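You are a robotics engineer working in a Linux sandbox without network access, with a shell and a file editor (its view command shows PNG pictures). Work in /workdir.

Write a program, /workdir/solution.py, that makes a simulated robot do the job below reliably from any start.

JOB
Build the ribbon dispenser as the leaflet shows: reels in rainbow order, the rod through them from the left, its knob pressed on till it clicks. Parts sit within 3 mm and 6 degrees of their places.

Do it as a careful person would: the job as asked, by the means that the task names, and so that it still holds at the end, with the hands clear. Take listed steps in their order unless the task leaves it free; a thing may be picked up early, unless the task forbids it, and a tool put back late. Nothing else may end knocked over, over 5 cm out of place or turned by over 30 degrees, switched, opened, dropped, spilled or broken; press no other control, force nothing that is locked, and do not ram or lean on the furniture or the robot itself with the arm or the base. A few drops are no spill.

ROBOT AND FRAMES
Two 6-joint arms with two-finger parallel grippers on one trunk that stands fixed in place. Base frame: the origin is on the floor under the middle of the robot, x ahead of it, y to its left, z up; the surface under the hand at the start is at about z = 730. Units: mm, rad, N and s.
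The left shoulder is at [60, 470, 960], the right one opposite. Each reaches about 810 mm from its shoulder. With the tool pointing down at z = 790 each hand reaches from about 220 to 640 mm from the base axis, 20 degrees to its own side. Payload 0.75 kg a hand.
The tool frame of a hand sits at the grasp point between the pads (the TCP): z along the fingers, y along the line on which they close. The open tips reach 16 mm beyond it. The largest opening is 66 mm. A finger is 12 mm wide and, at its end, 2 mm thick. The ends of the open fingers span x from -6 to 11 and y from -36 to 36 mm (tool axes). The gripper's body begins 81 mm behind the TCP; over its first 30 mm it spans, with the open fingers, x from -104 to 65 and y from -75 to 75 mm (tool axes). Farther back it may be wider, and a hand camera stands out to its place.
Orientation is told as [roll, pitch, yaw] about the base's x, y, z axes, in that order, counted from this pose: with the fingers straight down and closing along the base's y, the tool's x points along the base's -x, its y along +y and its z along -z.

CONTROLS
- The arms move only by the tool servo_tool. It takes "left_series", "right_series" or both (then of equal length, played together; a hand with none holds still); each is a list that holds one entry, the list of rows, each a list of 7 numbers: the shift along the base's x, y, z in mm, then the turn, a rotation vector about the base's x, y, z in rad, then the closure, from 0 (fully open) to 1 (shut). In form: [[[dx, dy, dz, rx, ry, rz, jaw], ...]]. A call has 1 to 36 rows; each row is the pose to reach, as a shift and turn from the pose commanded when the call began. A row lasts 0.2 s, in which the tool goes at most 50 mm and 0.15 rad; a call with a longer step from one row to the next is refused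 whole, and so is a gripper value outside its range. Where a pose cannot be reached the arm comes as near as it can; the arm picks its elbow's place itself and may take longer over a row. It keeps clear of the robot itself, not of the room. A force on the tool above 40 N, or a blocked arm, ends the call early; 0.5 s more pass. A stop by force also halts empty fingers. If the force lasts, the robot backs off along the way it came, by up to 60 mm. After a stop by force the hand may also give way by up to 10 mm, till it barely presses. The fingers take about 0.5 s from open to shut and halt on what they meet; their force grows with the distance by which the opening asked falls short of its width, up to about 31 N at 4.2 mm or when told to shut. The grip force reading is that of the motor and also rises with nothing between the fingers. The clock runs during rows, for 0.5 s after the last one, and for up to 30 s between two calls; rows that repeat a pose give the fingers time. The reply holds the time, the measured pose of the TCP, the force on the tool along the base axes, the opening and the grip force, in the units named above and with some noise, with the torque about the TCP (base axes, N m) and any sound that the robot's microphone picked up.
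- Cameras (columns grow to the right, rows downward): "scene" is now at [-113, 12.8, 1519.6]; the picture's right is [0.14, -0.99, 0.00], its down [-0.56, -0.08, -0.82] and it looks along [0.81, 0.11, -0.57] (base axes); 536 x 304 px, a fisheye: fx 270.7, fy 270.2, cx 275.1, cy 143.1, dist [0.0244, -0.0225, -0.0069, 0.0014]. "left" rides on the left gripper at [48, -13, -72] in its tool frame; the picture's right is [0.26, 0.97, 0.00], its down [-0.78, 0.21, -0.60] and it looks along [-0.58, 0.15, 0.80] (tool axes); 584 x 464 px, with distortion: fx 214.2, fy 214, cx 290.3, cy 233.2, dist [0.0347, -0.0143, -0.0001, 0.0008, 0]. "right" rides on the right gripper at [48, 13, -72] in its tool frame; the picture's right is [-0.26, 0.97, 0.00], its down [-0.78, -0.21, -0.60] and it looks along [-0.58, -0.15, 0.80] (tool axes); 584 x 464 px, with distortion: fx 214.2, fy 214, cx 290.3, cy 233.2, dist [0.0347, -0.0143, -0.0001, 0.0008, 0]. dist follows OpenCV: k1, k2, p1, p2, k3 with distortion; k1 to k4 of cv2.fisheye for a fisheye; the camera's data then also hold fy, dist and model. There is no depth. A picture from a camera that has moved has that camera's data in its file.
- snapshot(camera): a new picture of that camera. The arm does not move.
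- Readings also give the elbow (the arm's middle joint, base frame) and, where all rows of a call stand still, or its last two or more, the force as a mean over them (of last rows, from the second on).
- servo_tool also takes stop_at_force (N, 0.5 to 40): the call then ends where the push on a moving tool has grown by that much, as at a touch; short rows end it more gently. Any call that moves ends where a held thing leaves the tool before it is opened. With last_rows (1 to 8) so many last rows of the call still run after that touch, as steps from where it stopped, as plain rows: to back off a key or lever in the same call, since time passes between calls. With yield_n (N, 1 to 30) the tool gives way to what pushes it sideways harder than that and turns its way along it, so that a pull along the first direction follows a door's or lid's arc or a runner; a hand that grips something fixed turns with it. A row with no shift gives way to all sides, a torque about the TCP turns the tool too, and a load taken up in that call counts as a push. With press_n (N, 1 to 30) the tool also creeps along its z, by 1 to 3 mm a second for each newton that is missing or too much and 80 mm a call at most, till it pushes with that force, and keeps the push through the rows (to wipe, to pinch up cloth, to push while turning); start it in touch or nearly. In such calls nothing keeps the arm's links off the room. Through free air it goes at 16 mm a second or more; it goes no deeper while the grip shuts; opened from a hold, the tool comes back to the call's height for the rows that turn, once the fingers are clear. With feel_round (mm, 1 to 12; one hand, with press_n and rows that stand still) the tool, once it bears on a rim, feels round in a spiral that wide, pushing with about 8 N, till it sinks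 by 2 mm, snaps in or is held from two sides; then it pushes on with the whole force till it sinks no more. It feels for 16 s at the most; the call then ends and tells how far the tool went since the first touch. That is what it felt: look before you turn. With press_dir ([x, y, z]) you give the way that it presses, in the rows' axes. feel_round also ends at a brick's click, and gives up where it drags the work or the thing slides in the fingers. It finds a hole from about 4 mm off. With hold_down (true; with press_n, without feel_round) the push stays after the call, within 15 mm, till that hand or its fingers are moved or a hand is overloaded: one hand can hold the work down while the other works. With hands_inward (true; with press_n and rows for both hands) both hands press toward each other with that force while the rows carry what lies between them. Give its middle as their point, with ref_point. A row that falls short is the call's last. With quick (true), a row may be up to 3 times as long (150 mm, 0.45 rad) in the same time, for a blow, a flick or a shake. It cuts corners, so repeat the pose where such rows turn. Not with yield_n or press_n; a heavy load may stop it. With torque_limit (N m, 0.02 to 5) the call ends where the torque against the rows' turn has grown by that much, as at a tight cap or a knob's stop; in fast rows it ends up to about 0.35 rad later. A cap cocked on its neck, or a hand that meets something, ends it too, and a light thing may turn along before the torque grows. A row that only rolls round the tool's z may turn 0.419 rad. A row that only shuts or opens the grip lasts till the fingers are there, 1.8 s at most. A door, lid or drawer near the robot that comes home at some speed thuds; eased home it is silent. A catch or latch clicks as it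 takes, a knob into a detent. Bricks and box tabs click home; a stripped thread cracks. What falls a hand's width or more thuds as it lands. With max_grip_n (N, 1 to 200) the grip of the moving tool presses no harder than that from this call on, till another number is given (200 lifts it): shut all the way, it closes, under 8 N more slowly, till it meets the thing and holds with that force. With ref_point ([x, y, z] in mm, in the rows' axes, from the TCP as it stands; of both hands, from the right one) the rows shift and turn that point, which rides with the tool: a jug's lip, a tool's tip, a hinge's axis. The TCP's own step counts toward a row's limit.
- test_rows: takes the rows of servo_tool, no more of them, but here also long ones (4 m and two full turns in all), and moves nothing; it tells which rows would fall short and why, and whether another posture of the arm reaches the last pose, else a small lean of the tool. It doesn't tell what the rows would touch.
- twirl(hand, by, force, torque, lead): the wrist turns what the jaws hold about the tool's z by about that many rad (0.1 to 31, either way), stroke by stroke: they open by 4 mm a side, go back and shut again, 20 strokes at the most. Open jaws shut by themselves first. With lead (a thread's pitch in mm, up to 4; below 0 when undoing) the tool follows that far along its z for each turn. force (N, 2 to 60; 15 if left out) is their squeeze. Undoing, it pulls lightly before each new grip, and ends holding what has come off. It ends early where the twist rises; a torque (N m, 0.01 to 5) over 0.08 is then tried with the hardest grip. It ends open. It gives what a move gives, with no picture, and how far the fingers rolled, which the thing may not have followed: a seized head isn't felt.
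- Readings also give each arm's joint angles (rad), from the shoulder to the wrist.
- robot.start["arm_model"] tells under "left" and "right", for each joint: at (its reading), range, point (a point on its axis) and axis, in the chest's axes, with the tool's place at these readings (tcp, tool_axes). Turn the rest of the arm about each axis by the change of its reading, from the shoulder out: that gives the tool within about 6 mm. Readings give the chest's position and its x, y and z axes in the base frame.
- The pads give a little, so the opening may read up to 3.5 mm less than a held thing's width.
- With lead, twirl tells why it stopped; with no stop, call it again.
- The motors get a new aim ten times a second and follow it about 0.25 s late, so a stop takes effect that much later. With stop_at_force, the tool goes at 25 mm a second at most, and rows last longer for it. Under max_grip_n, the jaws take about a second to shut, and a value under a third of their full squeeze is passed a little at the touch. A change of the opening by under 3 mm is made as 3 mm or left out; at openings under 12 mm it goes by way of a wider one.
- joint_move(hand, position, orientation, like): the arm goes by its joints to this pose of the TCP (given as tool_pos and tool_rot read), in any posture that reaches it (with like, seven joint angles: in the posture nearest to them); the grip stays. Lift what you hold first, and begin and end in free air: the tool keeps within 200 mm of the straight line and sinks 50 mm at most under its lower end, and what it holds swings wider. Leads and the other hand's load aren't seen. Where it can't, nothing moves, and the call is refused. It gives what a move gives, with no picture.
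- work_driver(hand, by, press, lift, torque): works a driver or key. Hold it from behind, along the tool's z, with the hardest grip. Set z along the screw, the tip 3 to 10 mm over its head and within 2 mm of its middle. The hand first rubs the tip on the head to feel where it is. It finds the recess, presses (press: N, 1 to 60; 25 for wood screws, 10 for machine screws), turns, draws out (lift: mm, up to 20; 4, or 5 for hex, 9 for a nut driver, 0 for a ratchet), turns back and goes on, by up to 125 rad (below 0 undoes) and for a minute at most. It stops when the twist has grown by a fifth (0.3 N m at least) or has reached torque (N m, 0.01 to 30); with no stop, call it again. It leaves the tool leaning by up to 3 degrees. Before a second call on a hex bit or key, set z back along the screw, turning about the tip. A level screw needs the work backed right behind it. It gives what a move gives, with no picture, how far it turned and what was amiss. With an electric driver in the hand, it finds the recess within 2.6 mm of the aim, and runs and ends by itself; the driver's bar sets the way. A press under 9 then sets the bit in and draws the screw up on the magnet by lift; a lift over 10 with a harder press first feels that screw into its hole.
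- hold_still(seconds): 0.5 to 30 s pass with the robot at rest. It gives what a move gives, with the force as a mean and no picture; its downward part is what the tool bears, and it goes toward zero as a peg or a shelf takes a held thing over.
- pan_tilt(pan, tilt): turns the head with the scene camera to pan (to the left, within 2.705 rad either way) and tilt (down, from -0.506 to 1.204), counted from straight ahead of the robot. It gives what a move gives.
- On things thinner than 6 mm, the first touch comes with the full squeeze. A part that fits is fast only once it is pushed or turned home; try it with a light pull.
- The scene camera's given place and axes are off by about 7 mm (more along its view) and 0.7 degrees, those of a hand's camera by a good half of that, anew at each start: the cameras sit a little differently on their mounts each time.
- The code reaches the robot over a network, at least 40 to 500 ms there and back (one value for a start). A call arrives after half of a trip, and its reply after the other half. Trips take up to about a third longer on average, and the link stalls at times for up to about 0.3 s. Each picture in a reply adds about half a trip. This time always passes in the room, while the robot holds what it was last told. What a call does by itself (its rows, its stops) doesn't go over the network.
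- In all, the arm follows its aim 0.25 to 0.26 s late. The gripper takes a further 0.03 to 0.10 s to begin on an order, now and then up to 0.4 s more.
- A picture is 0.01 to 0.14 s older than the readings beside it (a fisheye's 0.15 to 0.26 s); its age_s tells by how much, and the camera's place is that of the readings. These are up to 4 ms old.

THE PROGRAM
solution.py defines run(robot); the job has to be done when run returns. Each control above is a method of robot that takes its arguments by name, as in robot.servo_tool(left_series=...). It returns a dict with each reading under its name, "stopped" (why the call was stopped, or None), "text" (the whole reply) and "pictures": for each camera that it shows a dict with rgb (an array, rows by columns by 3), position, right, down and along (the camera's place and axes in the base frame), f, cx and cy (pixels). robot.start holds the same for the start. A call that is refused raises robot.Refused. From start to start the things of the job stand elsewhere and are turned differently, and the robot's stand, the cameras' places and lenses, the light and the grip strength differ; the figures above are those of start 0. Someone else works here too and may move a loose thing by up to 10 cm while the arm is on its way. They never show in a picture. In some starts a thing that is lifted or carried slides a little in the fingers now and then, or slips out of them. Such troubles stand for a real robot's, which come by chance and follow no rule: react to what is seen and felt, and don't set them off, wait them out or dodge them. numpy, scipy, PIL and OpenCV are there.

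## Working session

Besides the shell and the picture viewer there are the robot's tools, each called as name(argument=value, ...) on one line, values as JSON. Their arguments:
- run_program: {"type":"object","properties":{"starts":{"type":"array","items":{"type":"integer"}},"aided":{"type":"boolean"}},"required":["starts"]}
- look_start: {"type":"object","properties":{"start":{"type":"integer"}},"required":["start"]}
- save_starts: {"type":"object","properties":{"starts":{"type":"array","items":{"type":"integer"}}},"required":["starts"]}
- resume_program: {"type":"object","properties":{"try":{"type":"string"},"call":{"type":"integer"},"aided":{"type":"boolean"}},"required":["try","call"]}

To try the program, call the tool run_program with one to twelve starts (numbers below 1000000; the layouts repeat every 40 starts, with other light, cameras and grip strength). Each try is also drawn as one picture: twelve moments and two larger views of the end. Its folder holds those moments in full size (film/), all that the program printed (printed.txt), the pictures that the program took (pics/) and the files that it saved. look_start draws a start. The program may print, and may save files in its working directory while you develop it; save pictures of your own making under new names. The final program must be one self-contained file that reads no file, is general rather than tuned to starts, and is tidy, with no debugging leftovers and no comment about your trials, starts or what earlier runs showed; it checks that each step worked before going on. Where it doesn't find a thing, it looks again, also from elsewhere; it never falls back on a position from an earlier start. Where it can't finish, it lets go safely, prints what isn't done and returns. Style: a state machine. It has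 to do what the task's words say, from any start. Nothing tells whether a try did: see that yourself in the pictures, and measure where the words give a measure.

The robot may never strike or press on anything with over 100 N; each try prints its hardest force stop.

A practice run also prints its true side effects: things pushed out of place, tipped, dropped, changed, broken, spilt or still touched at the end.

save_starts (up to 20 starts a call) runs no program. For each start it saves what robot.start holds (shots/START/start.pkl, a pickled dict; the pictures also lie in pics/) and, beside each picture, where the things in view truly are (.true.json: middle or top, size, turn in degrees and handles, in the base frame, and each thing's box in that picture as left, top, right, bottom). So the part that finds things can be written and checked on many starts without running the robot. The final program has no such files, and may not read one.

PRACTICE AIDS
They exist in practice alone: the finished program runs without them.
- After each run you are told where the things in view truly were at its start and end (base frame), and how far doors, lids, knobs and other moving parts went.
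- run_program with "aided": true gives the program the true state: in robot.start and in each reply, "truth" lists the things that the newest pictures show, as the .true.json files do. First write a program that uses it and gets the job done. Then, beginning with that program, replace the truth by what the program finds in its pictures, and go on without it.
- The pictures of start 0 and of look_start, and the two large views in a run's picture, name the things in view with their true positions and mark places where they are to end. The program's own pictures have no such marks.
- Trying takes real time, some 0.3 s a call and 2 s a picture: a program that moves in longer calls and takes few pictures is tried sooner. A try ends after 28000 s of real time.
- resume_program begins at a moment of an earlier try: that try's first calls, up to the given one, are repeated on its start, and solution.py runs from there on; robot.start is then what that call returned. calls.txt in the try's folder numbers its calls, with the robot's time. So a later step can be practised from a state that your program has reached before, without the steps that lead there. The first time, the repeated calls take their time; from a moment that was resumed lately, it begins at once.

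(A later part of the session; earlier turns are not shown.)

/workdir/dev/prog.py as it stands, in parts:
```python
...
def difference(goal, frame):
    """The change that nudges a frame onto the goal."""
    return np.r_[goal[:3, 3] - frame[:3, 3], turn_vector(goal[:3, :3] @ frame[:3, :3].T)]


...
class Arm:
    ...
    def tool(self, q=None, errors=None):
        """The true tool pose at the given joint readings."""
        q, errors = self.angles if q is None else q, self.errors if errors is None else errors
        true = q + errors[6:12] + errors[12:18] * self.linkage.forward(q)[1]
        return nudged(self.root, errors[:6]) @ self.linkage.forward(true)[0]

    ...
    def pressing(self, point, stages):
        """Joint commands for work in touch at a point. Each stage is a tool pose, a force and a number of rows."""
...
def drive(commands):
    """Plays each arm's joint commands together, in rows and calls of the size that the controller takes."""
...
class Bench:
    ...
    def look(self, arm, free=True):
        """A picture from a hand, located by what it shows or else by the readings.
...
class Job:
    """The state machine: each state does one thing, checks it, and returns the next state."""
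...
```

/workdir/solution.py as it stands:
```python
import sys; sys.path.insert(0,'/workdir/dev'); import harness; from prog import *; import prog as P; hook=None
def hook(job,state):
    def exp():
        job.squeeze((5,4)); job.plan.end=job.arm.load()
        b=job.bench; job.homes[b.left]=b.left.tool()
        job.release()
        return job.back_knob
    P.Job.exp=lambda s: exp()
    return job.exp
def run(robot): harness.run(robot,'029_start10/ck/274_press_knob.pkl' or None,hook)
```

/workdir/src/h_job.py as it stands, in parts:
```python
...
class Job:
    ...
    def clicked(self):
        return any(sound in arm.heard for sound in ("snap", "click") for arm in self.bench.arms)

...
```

View /workdir/v/a.png

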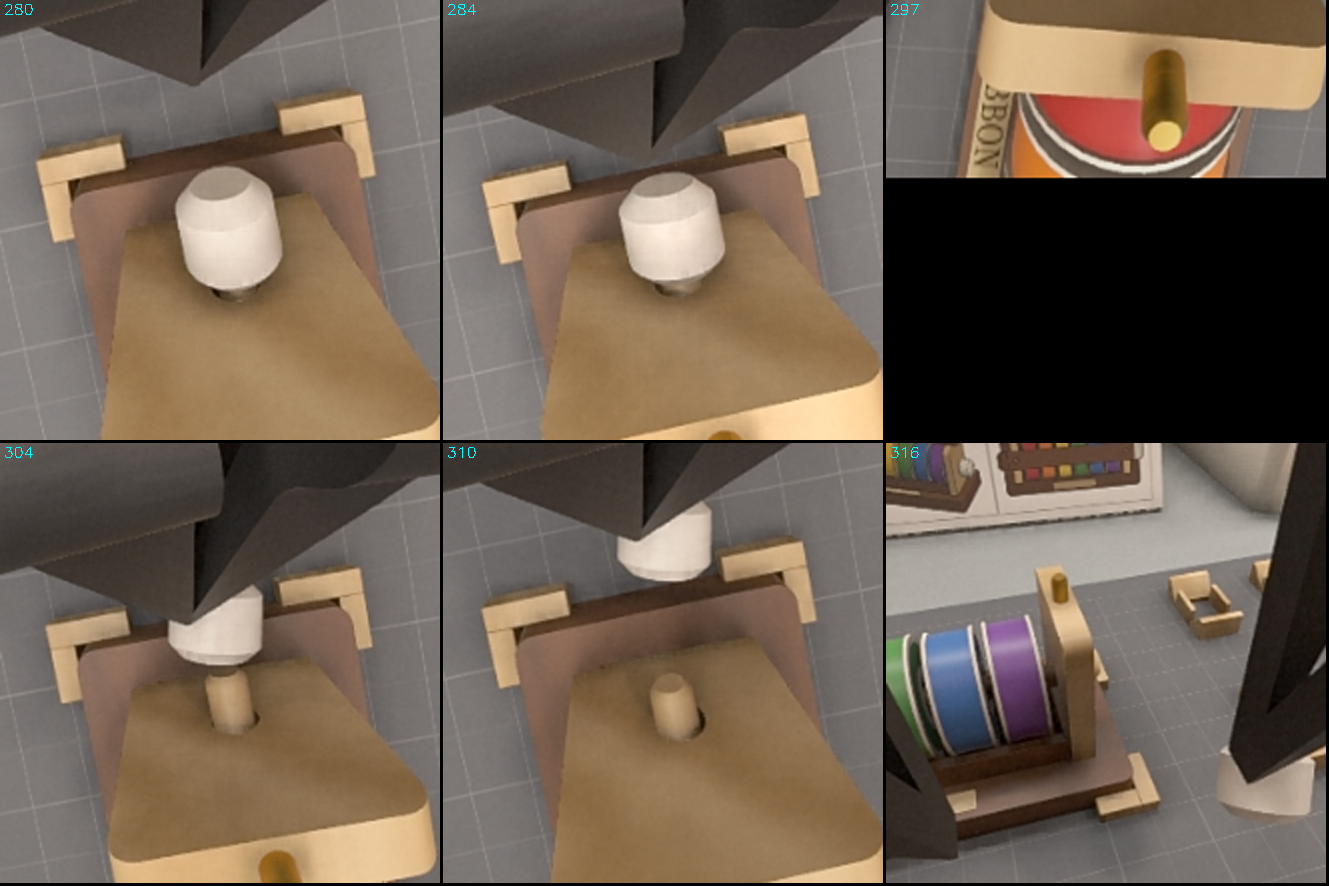

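```bash
cd /workdir; for r in runs/027_start0 runs/028_* runs/029_*; do echo "$r: $(grep -a ' force ' $r/trace.txt | awk '{printf "%s ", $4}')  $(grep -a -c -i 'snap' $r/trace.txt)"; done; grep -n -a -A14 'STATE press_knob' runs/029_start10/trace.txt | cut -c1-220 | head -40;  grep -n -a -A14 'STATE press_knob' runs/029_start27/trace.txt | cut -c1-220 | head -30; grep -n -A32 'def press_knob' src_029/h_job.py
```

```text
runs/027_start0:   0
runs/028_start2: 4 8 11 13 15 17 19 21 23   1
runs/028_start3: 4 8 11 13 15   1
runs/028_start9: 4 8 11   1
runs/029_start1: 4 8 11 13 15 17 19 21 23   1
runs/029_start10: 4 8 11 13 15 17 19   0
runs/029_start11: 4 8 11 13 15 17 19   1
runs/029_start13:   0
runs/029_start15: 4 8   1
runs/029_start18:   0
runs/029_start23:   0
runs/029_start27: 4 8 11 13 15 17 19 21 23 25   0
runs/029_start39: 4 8 11 13   1
runs/029_start4: 4 8 11   1
runs/029_start5: 4 8 11 13 15 17 19   1
runs/029_start6: 4 8 11 13 15 17   1
566:274  679 STATE press_knob knob
567-275  680 force 4 [array([-0.9, -0.9, -0.4]), array([-0. ,  0.2,  0.1])]
568-276  682 force 8 [array([-0.2, -0.7,  0.5]), array([0.1, 0.6, 0.1])]
569-277  684 force 11 [array([ 0.2, -0.5,  0.4]), array([1.1, 1.4, 1.8])]
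570-278  685 force 13 [array([-0.1,  0.6, -0.3]), array([0.6, 1.3, 1.1])]
571-279  687 force 15 [array([-0.1,  0.7, -0.4]), array([0.6, 1.4, 1.1])]
572-280  689 force 17 [array([0.5, 0.3, 0.2]), array([0.6, 1.3, 1.1])]
573-281  690 force 19 [array([-0.9, -0.1, -0.5]), array([1. , 1.3, 1.2])]
574-282  692 STOPPED stopped in row 5 (right hand): the arm was blocked; the commanded pose is now the measured one
575-282  692 PRINT stopped in row 5 (right hand): the arm was blocked; the commanded pose is now the measured one
576-282  692 STATE recover knob
577-284  696   move l 8 at [-10.2 143.4  76.7] err [-0.7 -0.8 -3.4 -0.1  0.   0.3] F [ 4 -2 -3]
578-284  696 STATE withdraw knob
579-284  696 STATE tug_knob knob
580-285  698   move l 5 at [-11.9 162.2  72.3] err [-1.7 -1.2 -4.4 -0.1  0.2 -0.2] F [ 5 -2 -3]
783:355  803 STATE press_knob knob
784-356  805 force 4 [array([0.7, 0.4, 0.3]), array([0., 0., 0.])]
785-357  806 force 8 [array([ 1.3, -0.8,  1.7]), array([ 0.2, -0.5, -0.1])]
786-358  808 force 11 [array([ 1. , -0.5,  1.6]), array([-0.1, -0. ,  0.2])]
787-359  810 force 13 [array([0.7, 0.1, 1.1]), array([-0.1, -0. ,  0.2])]
788-360  811 force 15 [array([ 0.2, -0.3,  1.1]), array([-0.1, -0.1, -0.1])]
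789-361  813 force 17 [array([ 1. , -0.5,  1.3]), array([-0.5, -0.2, -0.2])]
790-362  815 force 19 [array([ 0.9, -0.3,  0.6]), array([ 0.1, -0.3,  0.1])]
791-363  817 force 21 [array([ 0.1, -0.3,  0.1]), array([ 0.2, -0.4, -0.3])]
792-364  818 force 23 [array([-0.6, -1.2,  0.7]), array([-0.5, -0.2, -0.2])]
793-365  820 force 25 [array([ 0.6, -1.2,  1.1]), array([0. , 1.2, 0. ])]
794-366  822 STATE tug_knob knob
795-367  824   move l 5 at [  0.3 136.4  53.7] err [0.3 0.  1.  0.  0.1 0. ] F [ 5 -4 -3]
796-369  836   move l 56 at [-119.1  561.7  255.3] err [ 1.1  0.8  1.8 -0.  -0.1  0.1] F [ 2 -1  0]
797-370  838   press r err [ 1.7 -3.8  0.1  0.1 -0.  -0.2] want [ 0. -3.  0.] F [0 1 2]
377:    def press_knob(self):
378-        """Both hands push along the rod, harder and harder, till the knob clicks."""
379-        bench = self.bench
380-        homes = {arm: arm.tool() for arm in bench.arms}
381-        for force in KNOB_FORCES:
382-            closed = (self.arm.tool() - homes[self.arm] - bench.left.tool() + homes[bench.left])[1, 3]
383-            if closed > 7.5:
384-                break
385-            goals = {bench.left: homes[bench.left], self.arm: shifted(homes[self.arm], closed * Y)}
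386-            heard = drive({arm: arm.pressing(arm.tool()[:3, 3], [(goal, force * np.array([0, -arm.side, -0.08]), 4)])
387-                           for arm, goal in goals.items()})
388-            say('force', force, [difference(a.tool(), homes[a])[:3] for a in bench.arms])
389-            if "snap" in heard or "click" in heard:
390-                break
391-        bench.unload()
392-        return self.tug_knob
393-
394-    def tug_knob(self):
395-        """Tries the knob with a light pull, which draws it off the rod if it is not fast, and centres the rod."""
396-        bench, arm = self.bench, self.arm
397-        if bench.left in bench.working:
398-            bench.left.move(shifted(bench.left.tool(), 20 * Y), pace=6, free=False)
399-            bench.park(bench.left)
400-        start = arm.tool()
401-        arm.press(arm.load()[:3, 3], (start, np.array([0, -3.0, 0]), 5))
402-        say('tug', difference(arm.tool(), start)[:3])
403-        if arm.load()[1, 3] < self.plan.end[1, 3] - 7:
404-            arm.move(arm.holding(self.clear), pace=5, free=False)
405-            raise Interrupted("the knob is not fast on the rod")
406-        for _ in range(3):
407-            bench.unload()
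408-            more = self.plan.end[1, 3] - arm.load()[1, 3]
409-            if abs(more) > 0.7:
```

```bash
cd /workdir; cat src/b_model.py | sed -n 60,183p; cat dev/lg.py
```

```text
    return Piece([np.insert(np.array(p, float), axis, e) for p in outline for e in ends], colour, **options)


def lathe(profile, axis, colour, centre=(0, 0), sides=24):
    """A solid of revolution from (place along the axis, radius) pairs."""
    angles = np.arange(sides) * 2 * np.pi / sides
    ring = np.c_[np.cos(angles), np.sin(angles)] * (1 + 3.3 / sides ** 2)
    return Piece([np.insert(centre + r * p, axis, e) for e, r in profile for p in ring], colour)


def arc(u, v, radius, quarter):
    angles = (quarter + np.linspace(0, 1, 5)) * np.pi / 2
    return list(np.c_[u + radius * np.cos(angles), v + radius * np.sin(angles)])


def rounded(half_u, half_v, radius):
    u, v = half_u - radius, half_v - radius
    return arc(u, v, radius, 0) + arc(-u, v, radius, 1) + arc(-u, -v, radius, 2) + arc(u, -v, radius, 3)


def disc(half_length, radius, axis, colour, centre=(0, 0), sides=20):
    return lathe([(-half_length, radius), (half_length, radius)], axis, colour, centre, sides)


class Shape:
    """A rigid set of pieces."""

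    def __init__(self, pieces):
        self.pieces = pieces
        self.edges = np.vstack([p.edges for p in pieces])
        self.middles = np.array([p.middle for p in pieces])
        self.radii = np.array([p.radius for p in pieces])
        self.corners = np.vstack([p.corners for p in pieces])
        self.lows = np.array([p.corners.min(0) for p in pieces])
        self.highs = np.array([p.corners.max(0) for p in pieces])
        self.colours = np.array([COLOURS[p.colour] for p in pieces], float)


REEL_STANDS = [(x, y) for x in (-25, 75) for y in (-180, -240, -300)]
CHEEK_STANDS = [(75, 230), (75, 310)]
ROD_STAND = (-96, 346, 17)
KNOB_STAND = (-130, -230.6, 11)
SIGNS = (-1, 1)


def board_shape():
    pieces = [block(MAT[:2], MAT[2:], (-6, 0), "mat", step=5)]
    for a, b in itertools.product(SIGNS, SIGNS):
        pieces.append(block((a * 24.5, a * 50.5), (b * 95.5, b * 103.5), (0, 7.8), "maple"))
        pieces.append(block((a * 42.5, a * 50.5), (b * 77.5, b * 95.5), (0, 7.8), "maple"))
        for x, y in CHEEK_STANDS:
            pieces.append(block((x + a * 14, x + a * 24), (y + b * 5.6, y + b * 11.6), (0, 10), "maple"))
    for a in SIGNS:
        for y in (200, 300):
            x = ROD_STAND[0]
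            pieces.append(block((x + a * 6, x + a * 12.3), (y - 5, y + 5), (0, 17), "maple"))
        x, y = KNOB_STAND[0], KNOB_STAND[1] - 9.5
        pieces.append(block((x + a * 8.5, x + a * 12.5), (y - 12, y + 12), (0, 2.8), "maple"))
        for x, y in REEL_STANDS:
            wedge = [(x + a * u, z) for u, z in ((9, 0), (25.5, 0), (25.5, 13), (21.5, 13))]
            pieces.append(prism(wedge, 1, (y - 13, y + 13), "maple"))
            pieces.append(block((x - 11, x + 11), (y + a * 10.2, y + a * 13), (0, 12), "maple"))
    return Shape(pieces)


def base_shape():
    pieces = [prism(rounded(42, 95, 7), 2, (0, BASE_TOP), "walnut"),
              block((-39, -30), (-30, 30), (BASE_TOP, 16.7), "label")]
    for a in SIGNS:
        pieces.append(block((-18.4, 18.4), (a * 71.1, a * 81.9), (15.9, BASE_TOP + 0.02), "hollow"))
        wedge = [(a * x, z) for x, z in ((12, 16), (25.4, 16), (25.4, 29), (21.3, 29), (12, 18))]
        pieces.append(prism(wedge, 1, (-69, 69), "walnut"))
    for y in (np.arange(7) - 3) * POCKET_PITCH:
        fin = [(y - 1.5, 16), (y + 1.5, 16), (y - 1.5, 30), (y + 1.5, 30), (y - 0.3, 32), (y + 0.3, 32)]
        pieces.append(prism(fin, 0, (-17, 17), "walnut", traced=False))
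    return Shape(pieces)


def cheek_shape():
    """Origin in the middle of the tab's end."""
    top = CHEEK_TOP - 6
    outline = [(-27, TAB_DEPTH), (27, TAB_DEPTH)] + arc(21, top, 6, 0) + arc(-21, top, 6, 1)
    return Shape([prism(outline, 1, (-5, 5), "maple"),
                  block((-18, 18), (-5, 5), (0, TAB_DEPTH), "maple"),
                  lathe([(CHEEK_TOP, 3), (PEG_TIP - 1.2, 3), (PEG_TIP, 2)], 2, "brass", sides=16),
                  disc(5.02, 5.6, 1, "hollow", (0, BORE_HEIGHT), 16)])


def reel_shape(colour):
    flanges = [lathe([(a * 7.5, 25), (a * 9, 25)], 1, "white", sides=48) for a in SIGNS]
    return Shape(flanges + [disc(7.5, 23.8, 1, colour, sides=36), disc(9.02, 22, 1, colour, sides=36),
                            disc(9.04, 13, 1, "white"), disc(9.06, 8.3, 1, "bore")])


def rod_shape():
    """Origin under the head; the shaft runs along -y."""
    shaft = [(0, 5), (1.5 - SHAFT_LENGTH, 5), (-SHAFT_LENGTH, 3.8)]
    return Shape([lathe(shaft, 1, "maple"), lathe([(0, 8), (2.5, 11), (13, 11), (HEAD_LENGTH, 7)], 1, "walnut")])


def knob_shape():
    """Origin in the mouth of its hole, which faces +y."""
    return Shape([lathe([(0, 8), (-3, 11), (-14, 11), (-KNOB_LENGTH, 7)], 1, "white"),
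                  lathe([(0.02, 5.2), (-1, 5.2)], 1, "bore", sides=16)])


def rail_shape():
    holes = [disc(5.02, 3.4, 2, "hollow", (0, a * CHEEK_Y), 16) for a in SIGNS]
    return Shape([prism(rounded(11, 88, 5), 2, (-5, 5), "walnut")] + holes)


def finger_shape(side):
    """One finger in the tool's axes, with its tip's inner face at y = 0."""
    sections = [(16.3, -2.2, 7.8, 0, 2.5), (-38, -21.5, 20, 5, 18), (-52, -25.5, 22, 6, 25), (-60, -22, 20, 6.5, 25)]
    blade = [(x, side * y, z) for z, *r in sections for x in r[:2] for y in r[2:]]
    return Shape([Piece(blade, "black", traced=False),
                  block((-20, 18), (side * 6.5, side * 25), (-82, -60), "black", traced=False)])


BOARD, BASE, CHEEK, ROD, KNOB, RAIL = (board_shape(), base_shape(), cheek_shape(), rod_shape(),
                                       knob_shape(), rail_shape())
FIXTURES = Shape(BOARD.pieces[1:])
REELS = {colour: reel_shape(colour) for colour in RAINBOW}
FINGERS = {side: finger_shape(side) for side in SIGNS}
import sys,glob,pickle,numpy as np
L=pickle.load(open(glob.glob('/workdir/runs/'+sys.argv[1]+'/log.pkl')[0],'rb'))
for n,name,k,r in L:
    if int(sys.argv[2])<=n<=int(sys.argv[3]) and 'left_force' in r: print(n,name[:5],*[f"{h[0]} {r[h+'_tool_pos']} F{r[h+'_force']} w{r[h+'_gripper_width']}" for h in('left','right')],r['stopped'] or '')
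```

```bash
cd /workdir; grep -a -e ' force ' -e STOPPED -e PRINT -e 'STATE press_knob' -e tug -e 'heard' runs/029_start27/trace.txt | cut -c1-170 | tail -50; echo; grep -a -e ' force ' -e STOPPED -e PRINT -e 'STATE press_knob' -e tug runs/029_start10/trace.txt | cut -c1-170 | tail -30; echo; cut -c1-200 runs/030_start10/trace.txt | head -40; grep -n -B2 -A25 "def hook" runs/030_start10/solution.py | head -60
```

```text
273  619 PRINT the rod has met a reel
355  803 STATE press_knob knob
356  805 force 4 [array([0.7, 0.4, 0.3]), array([0., 0., 0.])]
357  806 force 8 [array([ 1.3, -0.8,  1.7]), array([ 0.2, -0.5, -0.1])]
358  808 force 11 [array([ 1. , -0.5,  1.6]), array([-0.1, -0. ,  0.2])]
359  810 force 13 [array([0.7, 0.1, 1.1]), array([-0.1, -0. ,  0.2])]
360  811 force 15 [array([ 0.2, -0.3,  1.1]), array([-0.1, -0.1, -0.1])]
361  813 force 17 [array([ 1. , -0.5,  1.3]), array([-0.5, -0.2, -0.2])]
362  815 force 19 [array([ 0.9, -0.3,  0.6]), array([ 0.1, -0.3,  0.1])]
363  817 force 21 [array([ 0.1, -0.3,  0.1]), array([ 0.2, -0.4, -0.3])]
364  818 force 23 [array([-0.6, -1.2,  0.7]), array([-0.5, -0.2, -0.2])]
365  820 force 25 [array([ 0.6, -1.2,  1.1]), array([0. , 1.2, 0. ])]
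366  822 STATE tug_knob knob
370  838 tug [ 1.6 -3.8  0.1]
382  861 PRINT the rod is 2.6 mm and 0.8 degrees off its place
408  911 PRINT the rod is 2.6 mm and 1.1 degrees off its place
410  922 PRINT the dispenser is built

274  679 STATE press_knob knob
275  680 force 4 [array([-0.9, -0.9, -0.4]), array([-0. ,  0.2,  0.1])]
276  682 force 8 [array([-0.2, -0.7,  0.5]), array([0.1, 0.6, 0.1])]
277  684 force 11 [array([ 0.2, -0.5,  0.4]), array([1.1, 1.4, 1.8])]
278  685 force 13 [array([-0.1,  0.6, -0.3]), array([0.6, 1.3, 1.1])]
279  687 force 15 [array([-0.1,  0.7, -0.4]), array([0.6, 1.4, 1.1])]
280  689 force 17 [array([0.5, 0.3, 0.2]), array([0.6, 1.3, 1.1])]
281  690 force 19 [array([-0.9, -0.1, -0.5]), array([1. , 1.3, 1.2])]
282  692 STOPPED stopped in row 5 (right hand): the arm was blocked; the commanded pose is now the measured one
282  692 PRINT stopped in row 5 (right hand): the arm was blocked; the commanded pose is now the measured one
284  696 STATE tug_knob knob
289  712 tug [ 1.3 -4.3 -2.1]
306  756 PRINT no grasp is found for the tie rail
335  823 PRINT the rail has not gone onto both pegs
363  893 PRINT the dispenser is built

274    0 STATE <lambda> knob
275  680 F6 {} l [-1.  -0.3 -0.9] [-0.9  4.7 -2.3] r [-0.2  1.   0.1] [ 2.  -4.8 -2. ] []
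276  682 F12 {} l [-0.3 -1.   0.5] [ 0.7 10.2 -2. ] r [-0.   0.6 -0. ] [  2.2 -11.4  -3.1] []
277  684 F14 {'hands_inward': True, 'press_n': 11} l [ 1.8 -1.1  1.8] [-2.1 15.  -1.6] r [3.  0.1 1.8] [  0.9 -14.4  -1.4] []
278  685 hold l [ 1.8 -1.1  1.8] [-2.3 16.2 -1.6] r [3.  0.1 1.8] [  1.9 -14.   -2.6] []
279  686 F16 {'hands_inward': True, 'press_n': 13} l [ 3.3 -1.   3.3] [-1.6 19.3 -0.3] r [3.3 0.8 3.2] [ -0.2 -17.3  -1.4] []
280  688 SOUND ['heard: snap']
280  688 F19 {'hands_inward': True, 'press_n': 15} l [ -1.5 -20.1  14.8] [ 1.2 14.3  2.4] r [-4.3 14.6  4.1] [ -3.8 -17.2  -2.7] ['heard: snap']
281  690 F22 {'hands_inward': True, 'press_n': 18} l [  3.8 -19.6  11.2] [ 1.3 19.5  8.7] r [-2.4 14.6  6.1] [ -8.  -22.3   0.2] []
282  691 STOPPED stopped in row 3 (right hand): the arm was blocked; the commanded pose is now the measured one
282  691 EXC stopped in row 3 (right hand): the arm was blocked; the commanded pose is now the measured one
282  691 F25 {'hands_inward': True, 'press_n': 21} l [ 11.6 -20.3  18.5] [ 2.8 -0.9  0.8] r [-0.7 15.9  8.8] [ 1.9  1.  -0.7] ['stops so far: 1', 'stopped in row 3 (right hand): the arm was blocked; t
283  692 hold l [ 11.6 -20.3  18.5] [ 2.1  0.  -0.3] r [-0.7 15.9  8.8] [ 1.4  1.5 -0.9] ['stops so far: 1']
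283  692 END real 37 s
1-import sys; sys.path.insert(0,'/workdir/dev'); import harness; from prog import *; import prog as P; hook=None
2:def hook(job,state):
3-    import numpy as np
4-    def exp():
5-        b=job.bench; homes={a:a.tool() for a in b.arms}
6-        def rep(tag):
7-            r=harness.L.log[-1][3]
8-            P.say(tag,*[x for a in b.arms for x in(a.name[0],difference(a.tool(),homes[a])[:3],np.array(r[a.name+'_force']))],[l for l in r['text'].split('\n') if not l.startswith(('left_','right_','chest','head','t:','right joints','left joints'))])
9-        def go(force,rows=4,**k):
10-            try: drive({a:a.pressing(a.tool()[:3,3],[(homes[a],force*np.array([0,-a.side,-0.08]),rows)]) for a in b.arms},**k)
11-            except (Interrupted,job.robot.Refused) as e: P.say('EXC',e)
12-            rep(f'F{force} {k}')
13-        go(6); go(12)
14-        go(14,hands_inward=True,press_n=11)
15-        job.robot.hold_still(seconds=0.5); rep('hold')
16-        go(16,hands_inward=True,press_n=13)
17-        go(19,hands_inward=True,press_n=15)
18-        go(22,hands_inward=True,press_n=18)
19-        go(25,hands_inward=True,press_n=21)
20-        job.robot.hold_still(seconds=0.5); rep('hold')
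21-        return None
22-    P.Job.exp=lambda s: exp()
23-    return job.exp
24-def run(robot): harness.run(robot,'029_start10/ck/274_press_knob.pkl' or None,hook)
```

```bash
cd /workdir/dev; cat mk.sh; cat harness.py | head -120; ls ../runs/029_start27/ck | grep -e press -e back -e knob
```

```text
#!/bin/bash
# mk.sh [checkpoint glob] [hook file] : dev build;   mk.sh final : clean build
cd /workdir; cat src/[a-y]_*.py > dev/prog.py; python3 -m py_compile dev/prog.py || exit 1
if [ "$1" = final ]; then cp dev/prog.py solution.py; exit; fi
{ echo "import sys; sys.path.insert(0,'/workdir/dev'); import harness; from prog import *; import prog as P; hook=None"; [ -n "$2" ] && cat dev/$2; echo "def run(robot): harness.run(robot,'$1' or None,hook)"; } > solution.py
"""dev wrapper: logs calls, traces fits, checkpoints"""
import sys, os, pickle, time, shutil, traceback, glob, copy
import numpy as np
import prog as P
np.set_printoptions(precision=1,suppress=True,linewidth=200)
D=np.array([1,1,1,57.3,57.3,57.3])
class Link:
    def __init__(s,robot,n=0): s.r=robot; s.start=robot.start; s.Refused=robot.Refused; s.n=n; s.log=[]; s.t=0
    def __getattr__(s,name):
        if name.startswith('__'): raise AttributeError
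        def f(**k):
            r=getattr(s.r,name)(**k); s.n+=1; s.t=r.get('t',s.t)
            s.log.append((s.n,name,k,{a:b for a,b in r.items() if a!='pictures'}))
            if r.get('stopped'): say('STOPPED',r['stopped'])
            snd=[l for l in r['text'].split('\n') if 'sound' in l or 'heard' in l or 'click' in l or 'thud' in l]
            if snd: say('SOUND',snd)
            return r
        return f
    def __reduce__(s): return (int,())
L=None; TR=open('trace.txt','w'); FITS=[]
def say(*a): print('%3d %4.0f'%(L.n,L.t),*a,file=TR,flush=True)
P.say=say
def wrap(cls,name,after):
    f=getattr(cls,name)
    def g(*a,**k):
        r=f(*a,**k); after(r,*a,**k); return r
    setattr(cls,name,g)
def small(v):
    v=copy.copy(v); v.rgb=v.rgb.astype(np.uint8); v.arm=v.arm and v.arm.name; v.fingers=None; return v
def names(bodies):
    N={id(getattr(P,n)):n for n in('BOARD','BASE','CHEEK','ROD','KNOB','RAIL')}; N.update({id(s):'REELS["%s"]'%c for c,s in P.REELS.items()}); N.update({id(s):'FINGERS[%d]'%c for c,s in P.FINGERS.items()})
    return [(N.get(id(s)),f.copy()) for s,f in bodies]
def install():
    fc=P.fit_camera; last=[]
    def fit_camera(view,*a,**k): r=fc(view,*a,**k); last.append((r,view.pose)); return r
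    P.fit_camera=fit_camera
    loc=P.locate
    def locate(view,bodies,prior,cov):
        t=time.time(); last.clear(); ok=loc(view,bodies,prior,cov); view.n=L.n
        i=[p is view.pose for _,p in last]; i=i.index(True) if True in i else 0; d=P.difference(view.pose,prior)
        say('  cam' if ok and i==0 else '  CAM locate'+(' ok' if ok else ' FAILED'),'%.2f'%last[i][0][1],'%d/%d'%(i,len(last)),d*D,'s%.0f'%(d@np.linalg.solve(cov+6*view.covariance+P.spread(.7,.3),d)),'%.1fs'%(time.time()-t))
        os.makedirs('views',exist_ok=True); pickle.dump((small(view),names(bodies),prior,cov),open('views/%03d.pkl'%L.n,'wb')); return ok
    P.locate=locate
    wrap(P.Aim,'go',lambda r,a,*f: say('    aim short %.1f beside %.1f'%r,'trim',a.trim*D))
    fb=P.fit_body
    def fit_body(shape,sights,prior,cov,reaches,start=None):
        r=fb(shape,sights,prior,cov,reaches,start); nm=names([(shape,prior)])[0][0]
        say('    fit',nm,'%.0f %.2f'%r[2:],P.difference(r[0],prior)*D,'sd',np.sqrt(np.diag(r[1]))*D)
        FITS.append((L.n,nm,[(getattr(v,'n',0),names(b),c) for v,b,c in sights],prior,cov,reaches,r)); return r
    P.fit_body=fit_body
    wrap(P.Bench,'coloured',lambda r,*a: say('      colour %.2f'%r))
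    wrap(P.Arm,'follow',lambda r,a,path,*x,**k: say('  move',a.name[0],len(path),'at',a.tool()[:3,3],'err',P.difference(a.tool(),a.tool(path[-1]))*D,'F',np.array(L.log[-1][3][a.name+'_force']).round().astype(int)))
    wrap(P.Arm,'press',lambda r,a,pt,*st: say('  press',a.name[0],'err',P.difference(a.tool()@(a.held.grip if a.held else np.eye(4)),st[-1][0]@(a.held.grip if a.held else np.eye(4)))*D,'want',st[-1][1],'F',np.array(L.log[-1][3][a.name+'_force']).round().astype(int)))
    def stiff(r,a,*x,**k):
        r=L.log[-1][3]
        if not a.in_step: return
        T=a.commanded_pose(a.angles); J=np.array([P.difference(a.commanded_pose(a.angles+1e-5*e),T)/1e-5 for e in np.eye(6)]).T; J[:3]/=1000
        open('stiff.txt','a').write(' '.join(map(str,np.r_[(a.command-a.angles-a.friction.lead(a.linkage.forward(a.angles)[1],np.zeros(6)))*1000,J.T@np.r_[r[a.name+'_force'],r[a.name+'_ft_torque']]]))+'\n')
    wrap(P.Arm,'press',stiff); wrap(P.Arm,'follow',stiff)
    wrap(P.Arm,'set_opening',lambda r,a,o: say('  jaw',a.name[0],o,a.width))
    pc=P.plan_carry
    def plan_carry(*a,**k):
        t=time.time(); p=pc(*a,**k)
        if p.arm: say('plan',p.arm.name,'%.1f'%p.cost,'take',np.round((p.start@p.grasp.pose)[:3,2]*10),'cam',np.round((p.start@p.grasp.pose)[:3,0]*10),'leave',np.round((p.end@p.grasp.pose)[:3,2]*10),'cam',np.round((p.end@p.grasp.pose)[:3,0]*10),p.end[:3,3],'tcp',p.grasp.pose[:3,3],'%.1fs'%(time.time()-t))
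        return p
    P.plan_carry=plan_carry
    st=P.Job.step
    def step(job,state):
        say('STATE',state.__name__,getattr(job.part,'name',''))
        os.makedirs('ck',exist_ok=True); pickle.dump((job,state.__name__,L.n),open('ck/%03d_%s.pkl'%(L.n,state.__name__),'wb'))
        return st(job,state)
    P.Job.step=step
    def pr(*a): say('PRINT',*a); print(*a)
    P.print=pr
    P.Shape.__reduce__=lambda s:(shape_named,(names([(s,np.eye(4))])[0][0],))
    P.Kind.__reduce__=lambda s:(shape_named,([n for n in dir(P) if getattr(P,n) is s][0],))
def shape_named(n): return eval(n,vars(P))
class U(pickle.Unpickler):
    def find_class(s,m,n):
        try: return super().find_class(m,n)
        except AttributeError: return dict
def run(robot,resume=None,hook=None):
    global L
    L=Link(robot); install(); shutil.copy(P.__file__,'prog.py.txt'); t=time.time()
    try:
        if resume:
            job,state,L.n=U(open(glob.glob('/workdir/runs/'+resume)[0],'rb')).load()
            new=job.leaflet()
            for a,b in zip(job.tasks,new):
                b.done=a.done
                if job.task is a: job.task=b
            job.tasks=new
            if not hasattr(job,'inspected'): job.inspected=True
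            job.robot=job.bench.robot=L
            for a in job.bench.arms: a.robot=L; a.__dict__.setdefault('heard','')
            job.__dict__.setdefault('homes',{})
            state=getattr(job,state,None)
        else: job=P.Job(L); state=None
        if hook: state=hook(job,state) or state
        P.MOST_SETBACKS=int(getattr(job,'most',P.MOST_SETBACKS))
        job.run(state)
    finally:
        say('END real %.0f s'%(time.time()-t)); pickle.dump(L.log,open('log.pkl','wb')); pickle.dump(FITS,open('fits.pkl','wb'))
341_offer_knob.pkl
343_back_rod.pkl
351_set_knob.pkl
355_press_knob.pkl
366_tug_knob.pkl
```

```bash
cd /workdir/dev; cat > k12.py <<'E'
def hook(job,state):
    import numpy as np
    def exp():
        b=job.bench; homes={a:a.tool() for a in b.arms}
        def rep(tag):
            r=harness.L.log[-1][3]
            P.say(tag,*[x for a in b.arms for x in(a.name[0],difference(a.tool(),homes[a])[:3],np.array(r[a.name+'_force']),a.width)],r.get('heard'),'t %.2f'%r['t'])
        def go(*st):
            ok=True
            try: drive({a:a.pressing(a.tool()[:3,3],[(homes[a],f*np.array([0,-a.side,-0.08]),n) for f,n in st]) for a in b.arms})
            except (Interrupted,job.robot.Refused) as e:
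                ok=False
                for a in b.arms: a.force=np.zeros(3)
            rep(f'{st} rows {len(harness.L.log[-1][2]["left_series"][0])}')
            return ok
        go((5,3)); go((11,3)); go((16,3))
        for F in (24,27,30,33,36,40):
            ok=go((F,1),(F,1),(16,1))
            if job.clicked(): break
            if not ok: go((5,3),(16,4))
        go((0,5))
        for a in b.arms: b.look(a,free=False)
        return None
    P.Job.exp=lambda s: exp()
    return job.exp
E
./mk.sh '029_start27/ck/355_press_knob.pkl' k12.py
```

```text
(no output)
```

resume_program(try="029_start27", call=355)

```text
start 27: the program ran to its end; ended at 813 s after 8 calls; force stops 0; side effects: rd knob is still touched; picture: runs/032_start27/film.png
truly, at the start (base frame, mm): end cheek middle [525.0, 160.0, 777.0], turned -90.0 degrees; end cheek middle [525.0, 80.0, 777.0], turned -90.0 degrees; red satin reel middle [525.0, -390.0, 763.0], turned 9.0 degrees; orange satin reel middle [425.0, -450.0, 763.0], turned 11.0 degrees; yellow satin reel middle [425.0, -330.0, 763.0], turned 16.0 degrees; green satin reel middle [525.0, -330.0, 763.0], turned 12.0 degrees; blue satin reel middle [425.0, -390.0, 763.0], turned 13.0 degrees; purple satin reel middle [525.0, -450.0, 763.0], turned 8.0 degrees; reel rod middle [354.0, 117.0, 753.0], turned 0.0 degrees; tie rail middle [342.0, -263.0, 741.0], turned 68.0 degrees; rod knob middle [321.0, -390.0, 747.0], turned 180.0 degrees; ribbon project board middle [420.0, -130.0, 741.0], turned -90.0 degrees; dispenser base middle [450.0, -150.0, 752.0], turned -90.0 degrees
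truly, at the end (base frame, mm): end cheek middle [450.0, -77.0, 782.0], turned -90.0 degrees; end cheek middle [450.0, -227.0, 781.0], turned -90.0 degrees; red satin reel middle [450.0, -95.0, 779.0], turned -180.0 degrees; orange satin reel middle [450.0, -117.0, 779.0], turned -180.0 degrees; yellow satin reel middle [450.0, -140.0, 779.0], turned 0.0 degrees; green satin reel middle [450.0, -162.0, 779.0], turned -180.0 degrees; blue satin reel middle [450.0, -184.0, 779.0], turned -180.0 degrees; purple satin reel middle [450.0, -208.0, 779.0], turned -180.0 degrees; reel rod middle [451.0, -149.0, 779.0], turned 0.0 degrees; tie rail middle [342.0, -263.0, 741.0], turned 68.0 degrees; rod knob middle [451.0, -246.0, 778.0], turned 178.0 degrees; dispenser base middle [450.0, -151.0, 752.0], turned -90.0 degrees; ribbon project board middle [420.0, -130.0, 741.0], turned -90.0 degrees; dispenser leaflet middle [755.0, -137.0, 863.0], turned -77.0 degrees; folded yellow t-shirt middle [465.0, -651.0, 740.0], turned -91.0 degrees; folded yellow t-shirt middle [455.0, -655.0, 761.0], turned -89.0 degrees
```

```bash
cd /workdir; cut -c1-220 runs/032_start27/trace.txt
```

```text
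355    0 STATE <lambda> knob
356  804 ((5, 3),) rows 4 l [ 2.2 -0.1  1.8] [ 3.2  3.3 -3.3] 0.0 r [ 0.2 -0.2  0. ] [-1.8 -6.  -1.2] 20.5 None t 804.40
357  806 ((11, 3),) rows 4 l [ 0.9 -0.2  0.8] [ 5.4  5.  -3.3] 0.0 r [ 0.3 -0.1  0.1] [-0.6 -9.7 -1.7] 20.5 None t 806.00
358  808 ((16, 3),) rows 4 l [ 1.3 -0.2  1.2] [ 4.2  9.5 -2.3] 0.0 r [-1.1 -0.1 -0. ] [ -0.3 -13.3  -1.6] 20.5 None t 807.50
359  809 ((24, 1), (24, 1), (16, 1)) rows 4 l [-0.2 -0.3  1. ] [-0.2 15.5 -2. ] 0.0 r [-0.7  1.2  0.5] [ -2.6 -15.5  -0.5] 20.5 None t 809.00
360  810 SOUND ['heard: snap']
360  810 ((27, 1), (27, 1), (16, 1)) rows 4 l [-1.4 -2.   1.2] [ 0.7 13.8 -3.2] 0.0 r [-0.1  1.   0.7] [ -0.7 -16.   -0.4] 20.6 snap t 810.50
361  812 ((0, 5),) rows 6 l [ 0.6 -0.4  1.2] [ 2.5 -1.7 -0.3] 0.0 r [-0.2  1.3  0.1] [ 2.1  0.8 -1.2] 20.6 None t 812.50
362  812   cam 1.17 0/1 [-0.5  0.1 -0.4 -0.  -0.1 -0. ] s0 0.2s
363  812   cam 1.27 0/1 [-0.3  0.1  0.1 -0.  -0.1 -0. ] s0 0.1s
363  812 END real 24 s
```

```bash
cd /workdir/dev; sed -e 's/            if job.clicked(): break/            pass/' -e 's/for F in (24,27,30,33,36,40)/for F in (21,24,27,30,33,36,40)/' k12.py > k13.py; ./mk.sh '029_start10/ck/274_press_knob.pkl' k13.py
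```

```text
(no output)
```

resume_program(try="029_start10", call=274)

```text
start 10: the program ran to its end; ended at 708 s after 19 calls; force stops 0; side effects: rd knob is still touched; picture: runs/033_start10/film.png
truly, at the start (base frame, mm): end cheek middle [625.0, 260.0, 777.0], turned -90.0 degrees; end cheek middle [625.0, 180.0, 777.0], turned -90.0 degrees; red satin reel middle [625.0, -290.0, 763.0], turned 9.0 degrees; orange satin reel middle [525.0, -350.0, 763.0], turned 10.0 degrees; yellow satin reel middle [525.0, -230.0, 763.0], turned 15.0 degrees; green satin reel middle [625.0, -230.0, 763.0], turned 11.0 degrees; blue satin reel middle [525.0, -290.0, 763.0], turned 12.0 degrees; purple satin reel middle [625.0, -350.0, 763.0], turned 7.0 degrees; reel rod middle [454.0, 217.0, 753.0], turned 0.0 degrees; tie rail middle [462.0, -43.0, 741.0], turned -104.0 degrees; rod knob middle [421.0, -290.0, 747.0], turned 180.0 degrees; folded yellow t-shirt middle [555.0, -555.0, 761.0], turned -89.0 degrees; folded yellow t-shirt middle [565.0, -551.0, 740.0], turned -91.0 degrees; ribbon project board middle [520.0, -30.0, 741.0], turned -90.0 degrees; dispenser base middle [550.0, -50.0, 752.0], turned -90.0 degrees
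truly, at the end (base frame, mm): end cheek middle [548.0, 23.0, 782.0], turned -90.0 degrees; end cheek middle [549.0, -127.0, 781.0], turned -90.0 degrees; red satin reel middle [549.0, 7.0, 779.0], turned 1.0 degrees; orange satin reel middle [549.0, -16.0, 779.0], turned 0.0 degrees; yellow satin reel middle [549.0, -38.0, 779.0], turned 0.0 degrees; green satin reel middle [549.0, -61.0, 779.0], turned 0.0 degrees; blue satin reel middle [549.0, -84.0, 779.0], turned 0.0 degrees; purple satin reel middle [549.0, -106.0, 779.0], turned 0.0 degrees; reel rod middle [548.0, -49.0, 779.0], turned 1.0 degrees; tie rail middle [462.0, -43.0, 741.0], turned -104.0 degrees; rod knob middle [548.0, -145.0, 778.0], turned 3.0 degrees; dispenser base middle [549.0, -50.0, 752.0], turned -90.0 degrees; ribbon project board middle [520.0, -30.0, 741.0], turned -90.0 degrees; dispenser leaflet middle [890.0, -62.0, 863.0], turned -94.0 degrees; folded yellow t-shirt middle [565.0, -551.0, 740.0], turned -91.0 degrees; folded yellow t-shirt middle [555.0, -555.0, 761.0], turned -89.0 degrees
```

```bash
cd /workdir; cut -c1-220 runs/033_start10/trace.txt
```

```text
274    0 STATE <lambda> knob
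275  680 ((5, 3),) rows 4 l [-0.9 -0.9 -0.4] [ 2.2  2.8 -2.7] 0.0 r [-0.3  1.1  0.3] [-1.4 -6.  -1.7] 20.6 None t 680.00
276  682 ((11, 3),) rows 4 l [-0.7 -0.4 -0.2] [ 0.9  9.1 -3.1] 0.0 r [-0.3  1.1  0.3] [ 2.3 -8.8 -3.2] 20.6 None t 681.50
277  683 ((16, 3),) rows 4 l [-0.7 -0.5 -0.1] [ 2.4 11.9 -2.6] 0.0 r [-0.9  0.8 -0.4] [  0.2 -12.3  -3.2] 20.6 None t 683.00
278  684 ((21, 1), (21, 1), (16, 1)) rows 4 l [-0.5 -0.3  0.4] [ 2.1 15.2 -2.2] 0.0 r [0.9 1.  1.3] [  0.  -15.7  -3. ] 20.6 None t 684.50
279  686 STOPPED stopped in row 4 (left hand): the arm was blocked (hand on something outside); the commanded pose is now the measured one
279  686 ((24, 1), (24, 1), (16, 1)) rows 4 l [-0.1  0.2  0.1] [-1.4  0.2  0.3] 0.0 r [0.3 1.6 1.1] [ 1.9  0.7 -0.3] 20.6 None t 685.80
280  688 ((5, 3), (16, 4)) rows 8 l [-2.8 -2.9 -0.1] [-1.2 16.5 -1.9] 0.0 r [-0.  -0.  -0.4] [  1.4 -15.2  -2.1] 20.6 None t 688.00
281  689 STOPPED stopped in row 3 (right hand): the arm was blocked; the commanded pose is now the measured one
281  689 SOUND ['heard: snap']
281  689 ((27, 1), (27, 1), (16, 1)) rows 5 l [-1.7 -2.1  0.4] [-0.4  1.   0.9] 0.0 r [-0.3  0.7  0. ] [ 1.4  0.  -0.3] 20.6 snap t 689.20
282  692 ((5, 3), (16, 4)) rows 8 l [-2.  -2.8 -0. ] [ 0.4 13.1 -0.9] 0.0 r [-0.3  0.6 -0.4] [  2.9 -11.7  -2.9] 20.6 None t 691.50
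283  693 STOPPED stopped in row 4 (right hand): the arm was blocked; the commanded pose is now the measured one
283  693 ((30, 1), (30, 1), (16, 1)) rows 6 l [-1.  -2.7  0.7] [ 1.4 -0.8  0.4] 0.0 r [-1.   1.  -0.1] [-0.2  1.  -0.6] 20.6 None t 692.80
284  695 ((5, 3), (16, 4)) rows 8 l [-3.  -1.9 -1.7] [ 1.4 12.7 -1.7] 0.0 r [-0.4  0.9 -0.2] [ -0.3 -12.1  -1.3] 20.6 None t 695.10
285  696 STOPPED stopped in row 4 (right hand): the arm was blocked; the commanded pose is now the measured one
285  696 ((33, 1), (33, 1), (16, 1)) rows 6 l [-3.4 -2.1 -1.3] [ 0.1  1.2 -0.6] 0.0 r [-0.1  1.3  0.3] [0.5 0.3 0.4] 20.6 None t 696.40
286  699 ((5, 3), (16, 4)) rows 8 l [-2.  -1.9 -0.1] [ 0.3 12.5 -0.8] 0.0 r [-0.3  0.6 -0.4] [  2.7 -12.1  -2.9] 20.6 None t 698.60
287  700 STOPPED stopped in row 3 (right hand): the arm was blocked; the commanded pose is now the measured one
287  700 ((36, 1), (36, 1), (16, 1)) rows 6 l [-1.  -2.1  0.8] [0.5 0.2 1. ] 0.0 r [ 0.   0.9 -0.1] [1.3 0.6 0. ] 20.6 None t 699.90
288  702 ((5, 3), (16, 4)) rows 8 l [-2.8 -2.7 -0.7] [-0.4 13.7 -1.6] 0.0 r [-1.2  1.1 -0.7] [ -0.5 -12.6  -2.5] 20.6 None t 702.20
289  704 STOPPED stopped in row 4 (right hand): the arm was blocked; the commanded pose is now the measured one
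289  704 ((40, 1), (40, 1), (16, 1)) rows 8 l [-2.  -3.   0.7] [0.2 0.2 0.1] 0.0 r [-0.9  2.1  0.1] [ 1.9  0.4 -1.3] 20.6 None t 703.50
290  706 ((5, 3), (16, 4)) rows 8 l [-2.6 -2.7 -0.9] [ 4.1 10.4 -2.8] 0.0 r [-1.3  1.7 -0.2] [  1.6 -11.6  -2.2] 20.6 None t 705.70
291  708 ((0, 5),) rows 6 l [ 0.2  0.5 -0.8] [ 0.6  0.3 -0.5] 0.0 r [-1.6  1.2 -1. ] [ 0.9  2.3 -0.6] 20.6 None t 707.60
292  708   cam 1.08 0/1 [-0.1  0.1 -0.1 -0.  -0.  -0. ] s0 0.1s
293  708   cam 1.21 0/1 [ 0.  -0.  -0.3 -0.  -0.  -0. ] s0 0.1s
293  708 END real 51 s
```

```bash
cd /workdir; sed -n '/def offer_knob/,/def fit_rail/p' src_029/h_job.py; cat dev/ed.py; sed -n 1,40p src/b_model.py; grep -n "BACKING" src_029/*.py
```

```text
    def offer_knob(self):
        """Brings the knob to the rod's end and measures where that is."""
        bench = self.bench
        self.approach((0, -30, 28))
        if not bench.refit(bench.rod, [self.view], (0.7, 1.5, 0.4), (0.2, 0.2, 0.3)):
            print("the rod's end is not seen well")
        return self.back_rod

    def back_rod(self):
        """Sets the left hand's shut fingertips behind the rod's head, where that is to end."""
        bench, arm, rod = self.bench, self.bench.left, self.bench.rod
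        home = pose((bench.base @ pose((0, ROD_END, ROD_HEIGHT)))[:3, 3])
        station = Station(rod, home, bench.obstacles(rod))
        plan = plan_carry(station, station, [arm], from_the_end(BACKING_POSES, -1))
        if plan.arm is None:
            raise Interrupted("the rod's head cannot be reached")
        arm.opening = 0
        bench.travel(arm, shifted(plan.end @ plan.grasp.pose, 25 * Y))
        if not bench.refit(rod, [bench.look(arm)], (0.5, 2, 0.4), (0.2, 0.2, 0.3)):
            raise Interrupted("the rod's head is not where it was")
        bench.reach(arm, shifted(plan.end @ plan.grasp.pose, 5 * Y), 1.0, 6)
        bench.look(arm)
        bench.reach(arm, plan.end @ plan.grasp.pose, 0.8, 3)
        rod.pose = shifted(rod.pose, min(home[1, 3] - rod.pose[1, 3], 0) * Y)
        return self.set_knob

    def set_knob(self):
        bench, arm = self.bench, self.arm
        tip = pose(carry(bench.rod.pose, -SHAFT_LENGTH * Y), self.plan.end[:3, :3])
        self.clear = shifted(tip, -15 * Y)
        if not bench.on_axis(bench.knob, arm.load()):
            bench.reach(arm, arm.holding(self.clear), 1.5, 6)
            bench.watch_grip(bench.look(arm))
            Aim(arm, Y, np.zeros(3)).enter([shifted(tip, shift) for shift in offsets_round(1.8, Y)], 8, 5.5)
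        return self.press_knob

    def press_knob(self):
        """Both hands push along the rod, harder and harder, till the knob clicks."""
        bench = self.bench
        homes = {arm: arm.tool() for arm in bench.arms}
        for force in KNOB_FORCES:
            closed = (self.arm.tool() - homes[self.arm] - bench.left.tool() + homes[bench.left])[1, 3]
            if closed > 7.5:
                break
            goals = {bench.left: homes[bench.left], self.arm: shifted(homes[self.arm], closed * Y)}
            heard = drive({arm: arm.pressing(arm.tool()[:3, 3], [(goal, force * np.array([0, -arm.side, -0.08]), 4)])
                           for arm, goal in goals.items()})
            say('force', force, [difference(a.tool(), homes[a])[:3] for a in bench.arms])
            if "snap" in heard or "click" in heard:
                break
        bench.unload()
        return self.tug_knob

    def tug_knob(self):
        """Tries the knob with a light pull, which draws it off the rod if it is not fast, and centres the rod."""
        bench, arm = self.bench, self.arm
        if bench.left in bench.working:
            bench.left.move(shifted(bench.left.tool(), 20 * Y), pace=6, free=False)
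            bench.park(bench.left)
        start = arm.tool()
        arm.press(arm.load()[:3, 3], (start, np.array([0, -3.0, 0]), 5))
        say('tug', difference(arm.tool(), start)[:3])
        if arm.load()[1, 3] < self.plan.end[1, 3] - 7:
            arm.move(arm.holding(self.clear), pace=5, free=False)
            raise Interrupted("the knob is not fast on the rod")
        for _ in range(3):
            bench.unload()
            more = self.plan.end[1, 3] - arm.load()[1, 3]
            if abs(more) > 0.7:
                arm.move(shifted(start, (arm.tool()[1, 3] + more - start[1, 3]) * Y), pace=3, free=False)
        bench.rod.pose = shifted(bench.rod.pose, (arm.load()[1, 3] + 2 * ROD_END - bench.rod.pose[1, 3]) * Y)
        return self.release

    def fit_rail(self):
def sub(p,a,b):
    p='/workdir/src/'+p.replace('.py','')+'.py' if '/' not in p else p
    s=open(p).read(); assert s.count(a)==1,(p,s.count(a),a); open(p,'w').write(s.replace(a,b))
def span(p,a,b,new):
    p='/workdir/src/'+p.replace('.py','')+'.py' if '/' not in p else p
    s=open(p).read(); i=s.index(a); j=s.index(b,i+1) if b else len(s); open(p,'w').write(s[:i]+new+s[j:])


# ---------------------------------------------------------------- the kit, as convex pieces

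COLOURS = {
    "mat": (112, 112, 116), "walnut": (135, 92, 72), "maple": (215, 178, 125), "brass": (185, 140, 55),
    "label": (235, 210, 160), "white": (225, 218, 210), "hollow": (45, 32, 26), "bore": (120, 114, 108),
    "red": (200, 45, 50), "orange": (230, 120, 40), "yellow": (225, 190, 55), "green": (65, 150, 70),
    "blue": (55, 105, 190), "purple": (130, 65, 165), "black": (25, 24, 24),
}
RAINBOW = ("red", "orange", "yellow", "green", "blue", "purple")
TABLE_HEIGHT = 730.0
MAT = (-190, 130, -340, 380)
GRID_PITCH = 20
BASE_TOP = 16.0
CHEEK_Y = 76.5
TAB_DEPTH = 12.0
CHEEK_TOP = 74.0
PEG_TIP = 83.0
BORE_HEIGHT = 39.4
ROD_HEIGHT = BASE_TOP - TAB_DEPTH + BORE_HEIGHT
SHAFT_LENGTH, HEAD_LENGTH = 176.0, 18.0
KNOB_LENGTH, KNOB_DEPTH = 19.0, 9.8
ROD_END = (SHAFT_LENGTH - KNOB_DEPTH) / 2
REEL_REST = 43.5
POCKET_PITCH = 22.5


class Piece:
    """A convex solid of one colour: its bounding planes and sample points along its edges."""

    def __init__(self, points, colour, step=2.0, traced=True):
        self.colour = colour
        hull = ConvexHull(np.asarray(points, float))
        corners, faces = hull.points, hull.equations
        self.corners = corners[hull.vertices]
        self.planes = faces[np.unique(np.round(faces, 4) + 0.0, axis=0, return_index=True)[1]]
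        self.middle = (corners.min(0) + corners.max(0)) / 2
        self.radius = np.linalg.norm(corners - self.middle, axis=1).max()
        samples = [np.empty((0, 12))]
src_029/f_parts.py:45:BACKING_POSES = [Grasp(HEAD_LENGTH * Y + 5.2 * turn(np.radians(lean) * X) @ Y, sign * X, sign * lean, 0, 0, 0)
src_029/h_job.py:354:        plan = plan_carry(station, station, [arm], from_the_end(BACKING_POSES, -1))
```

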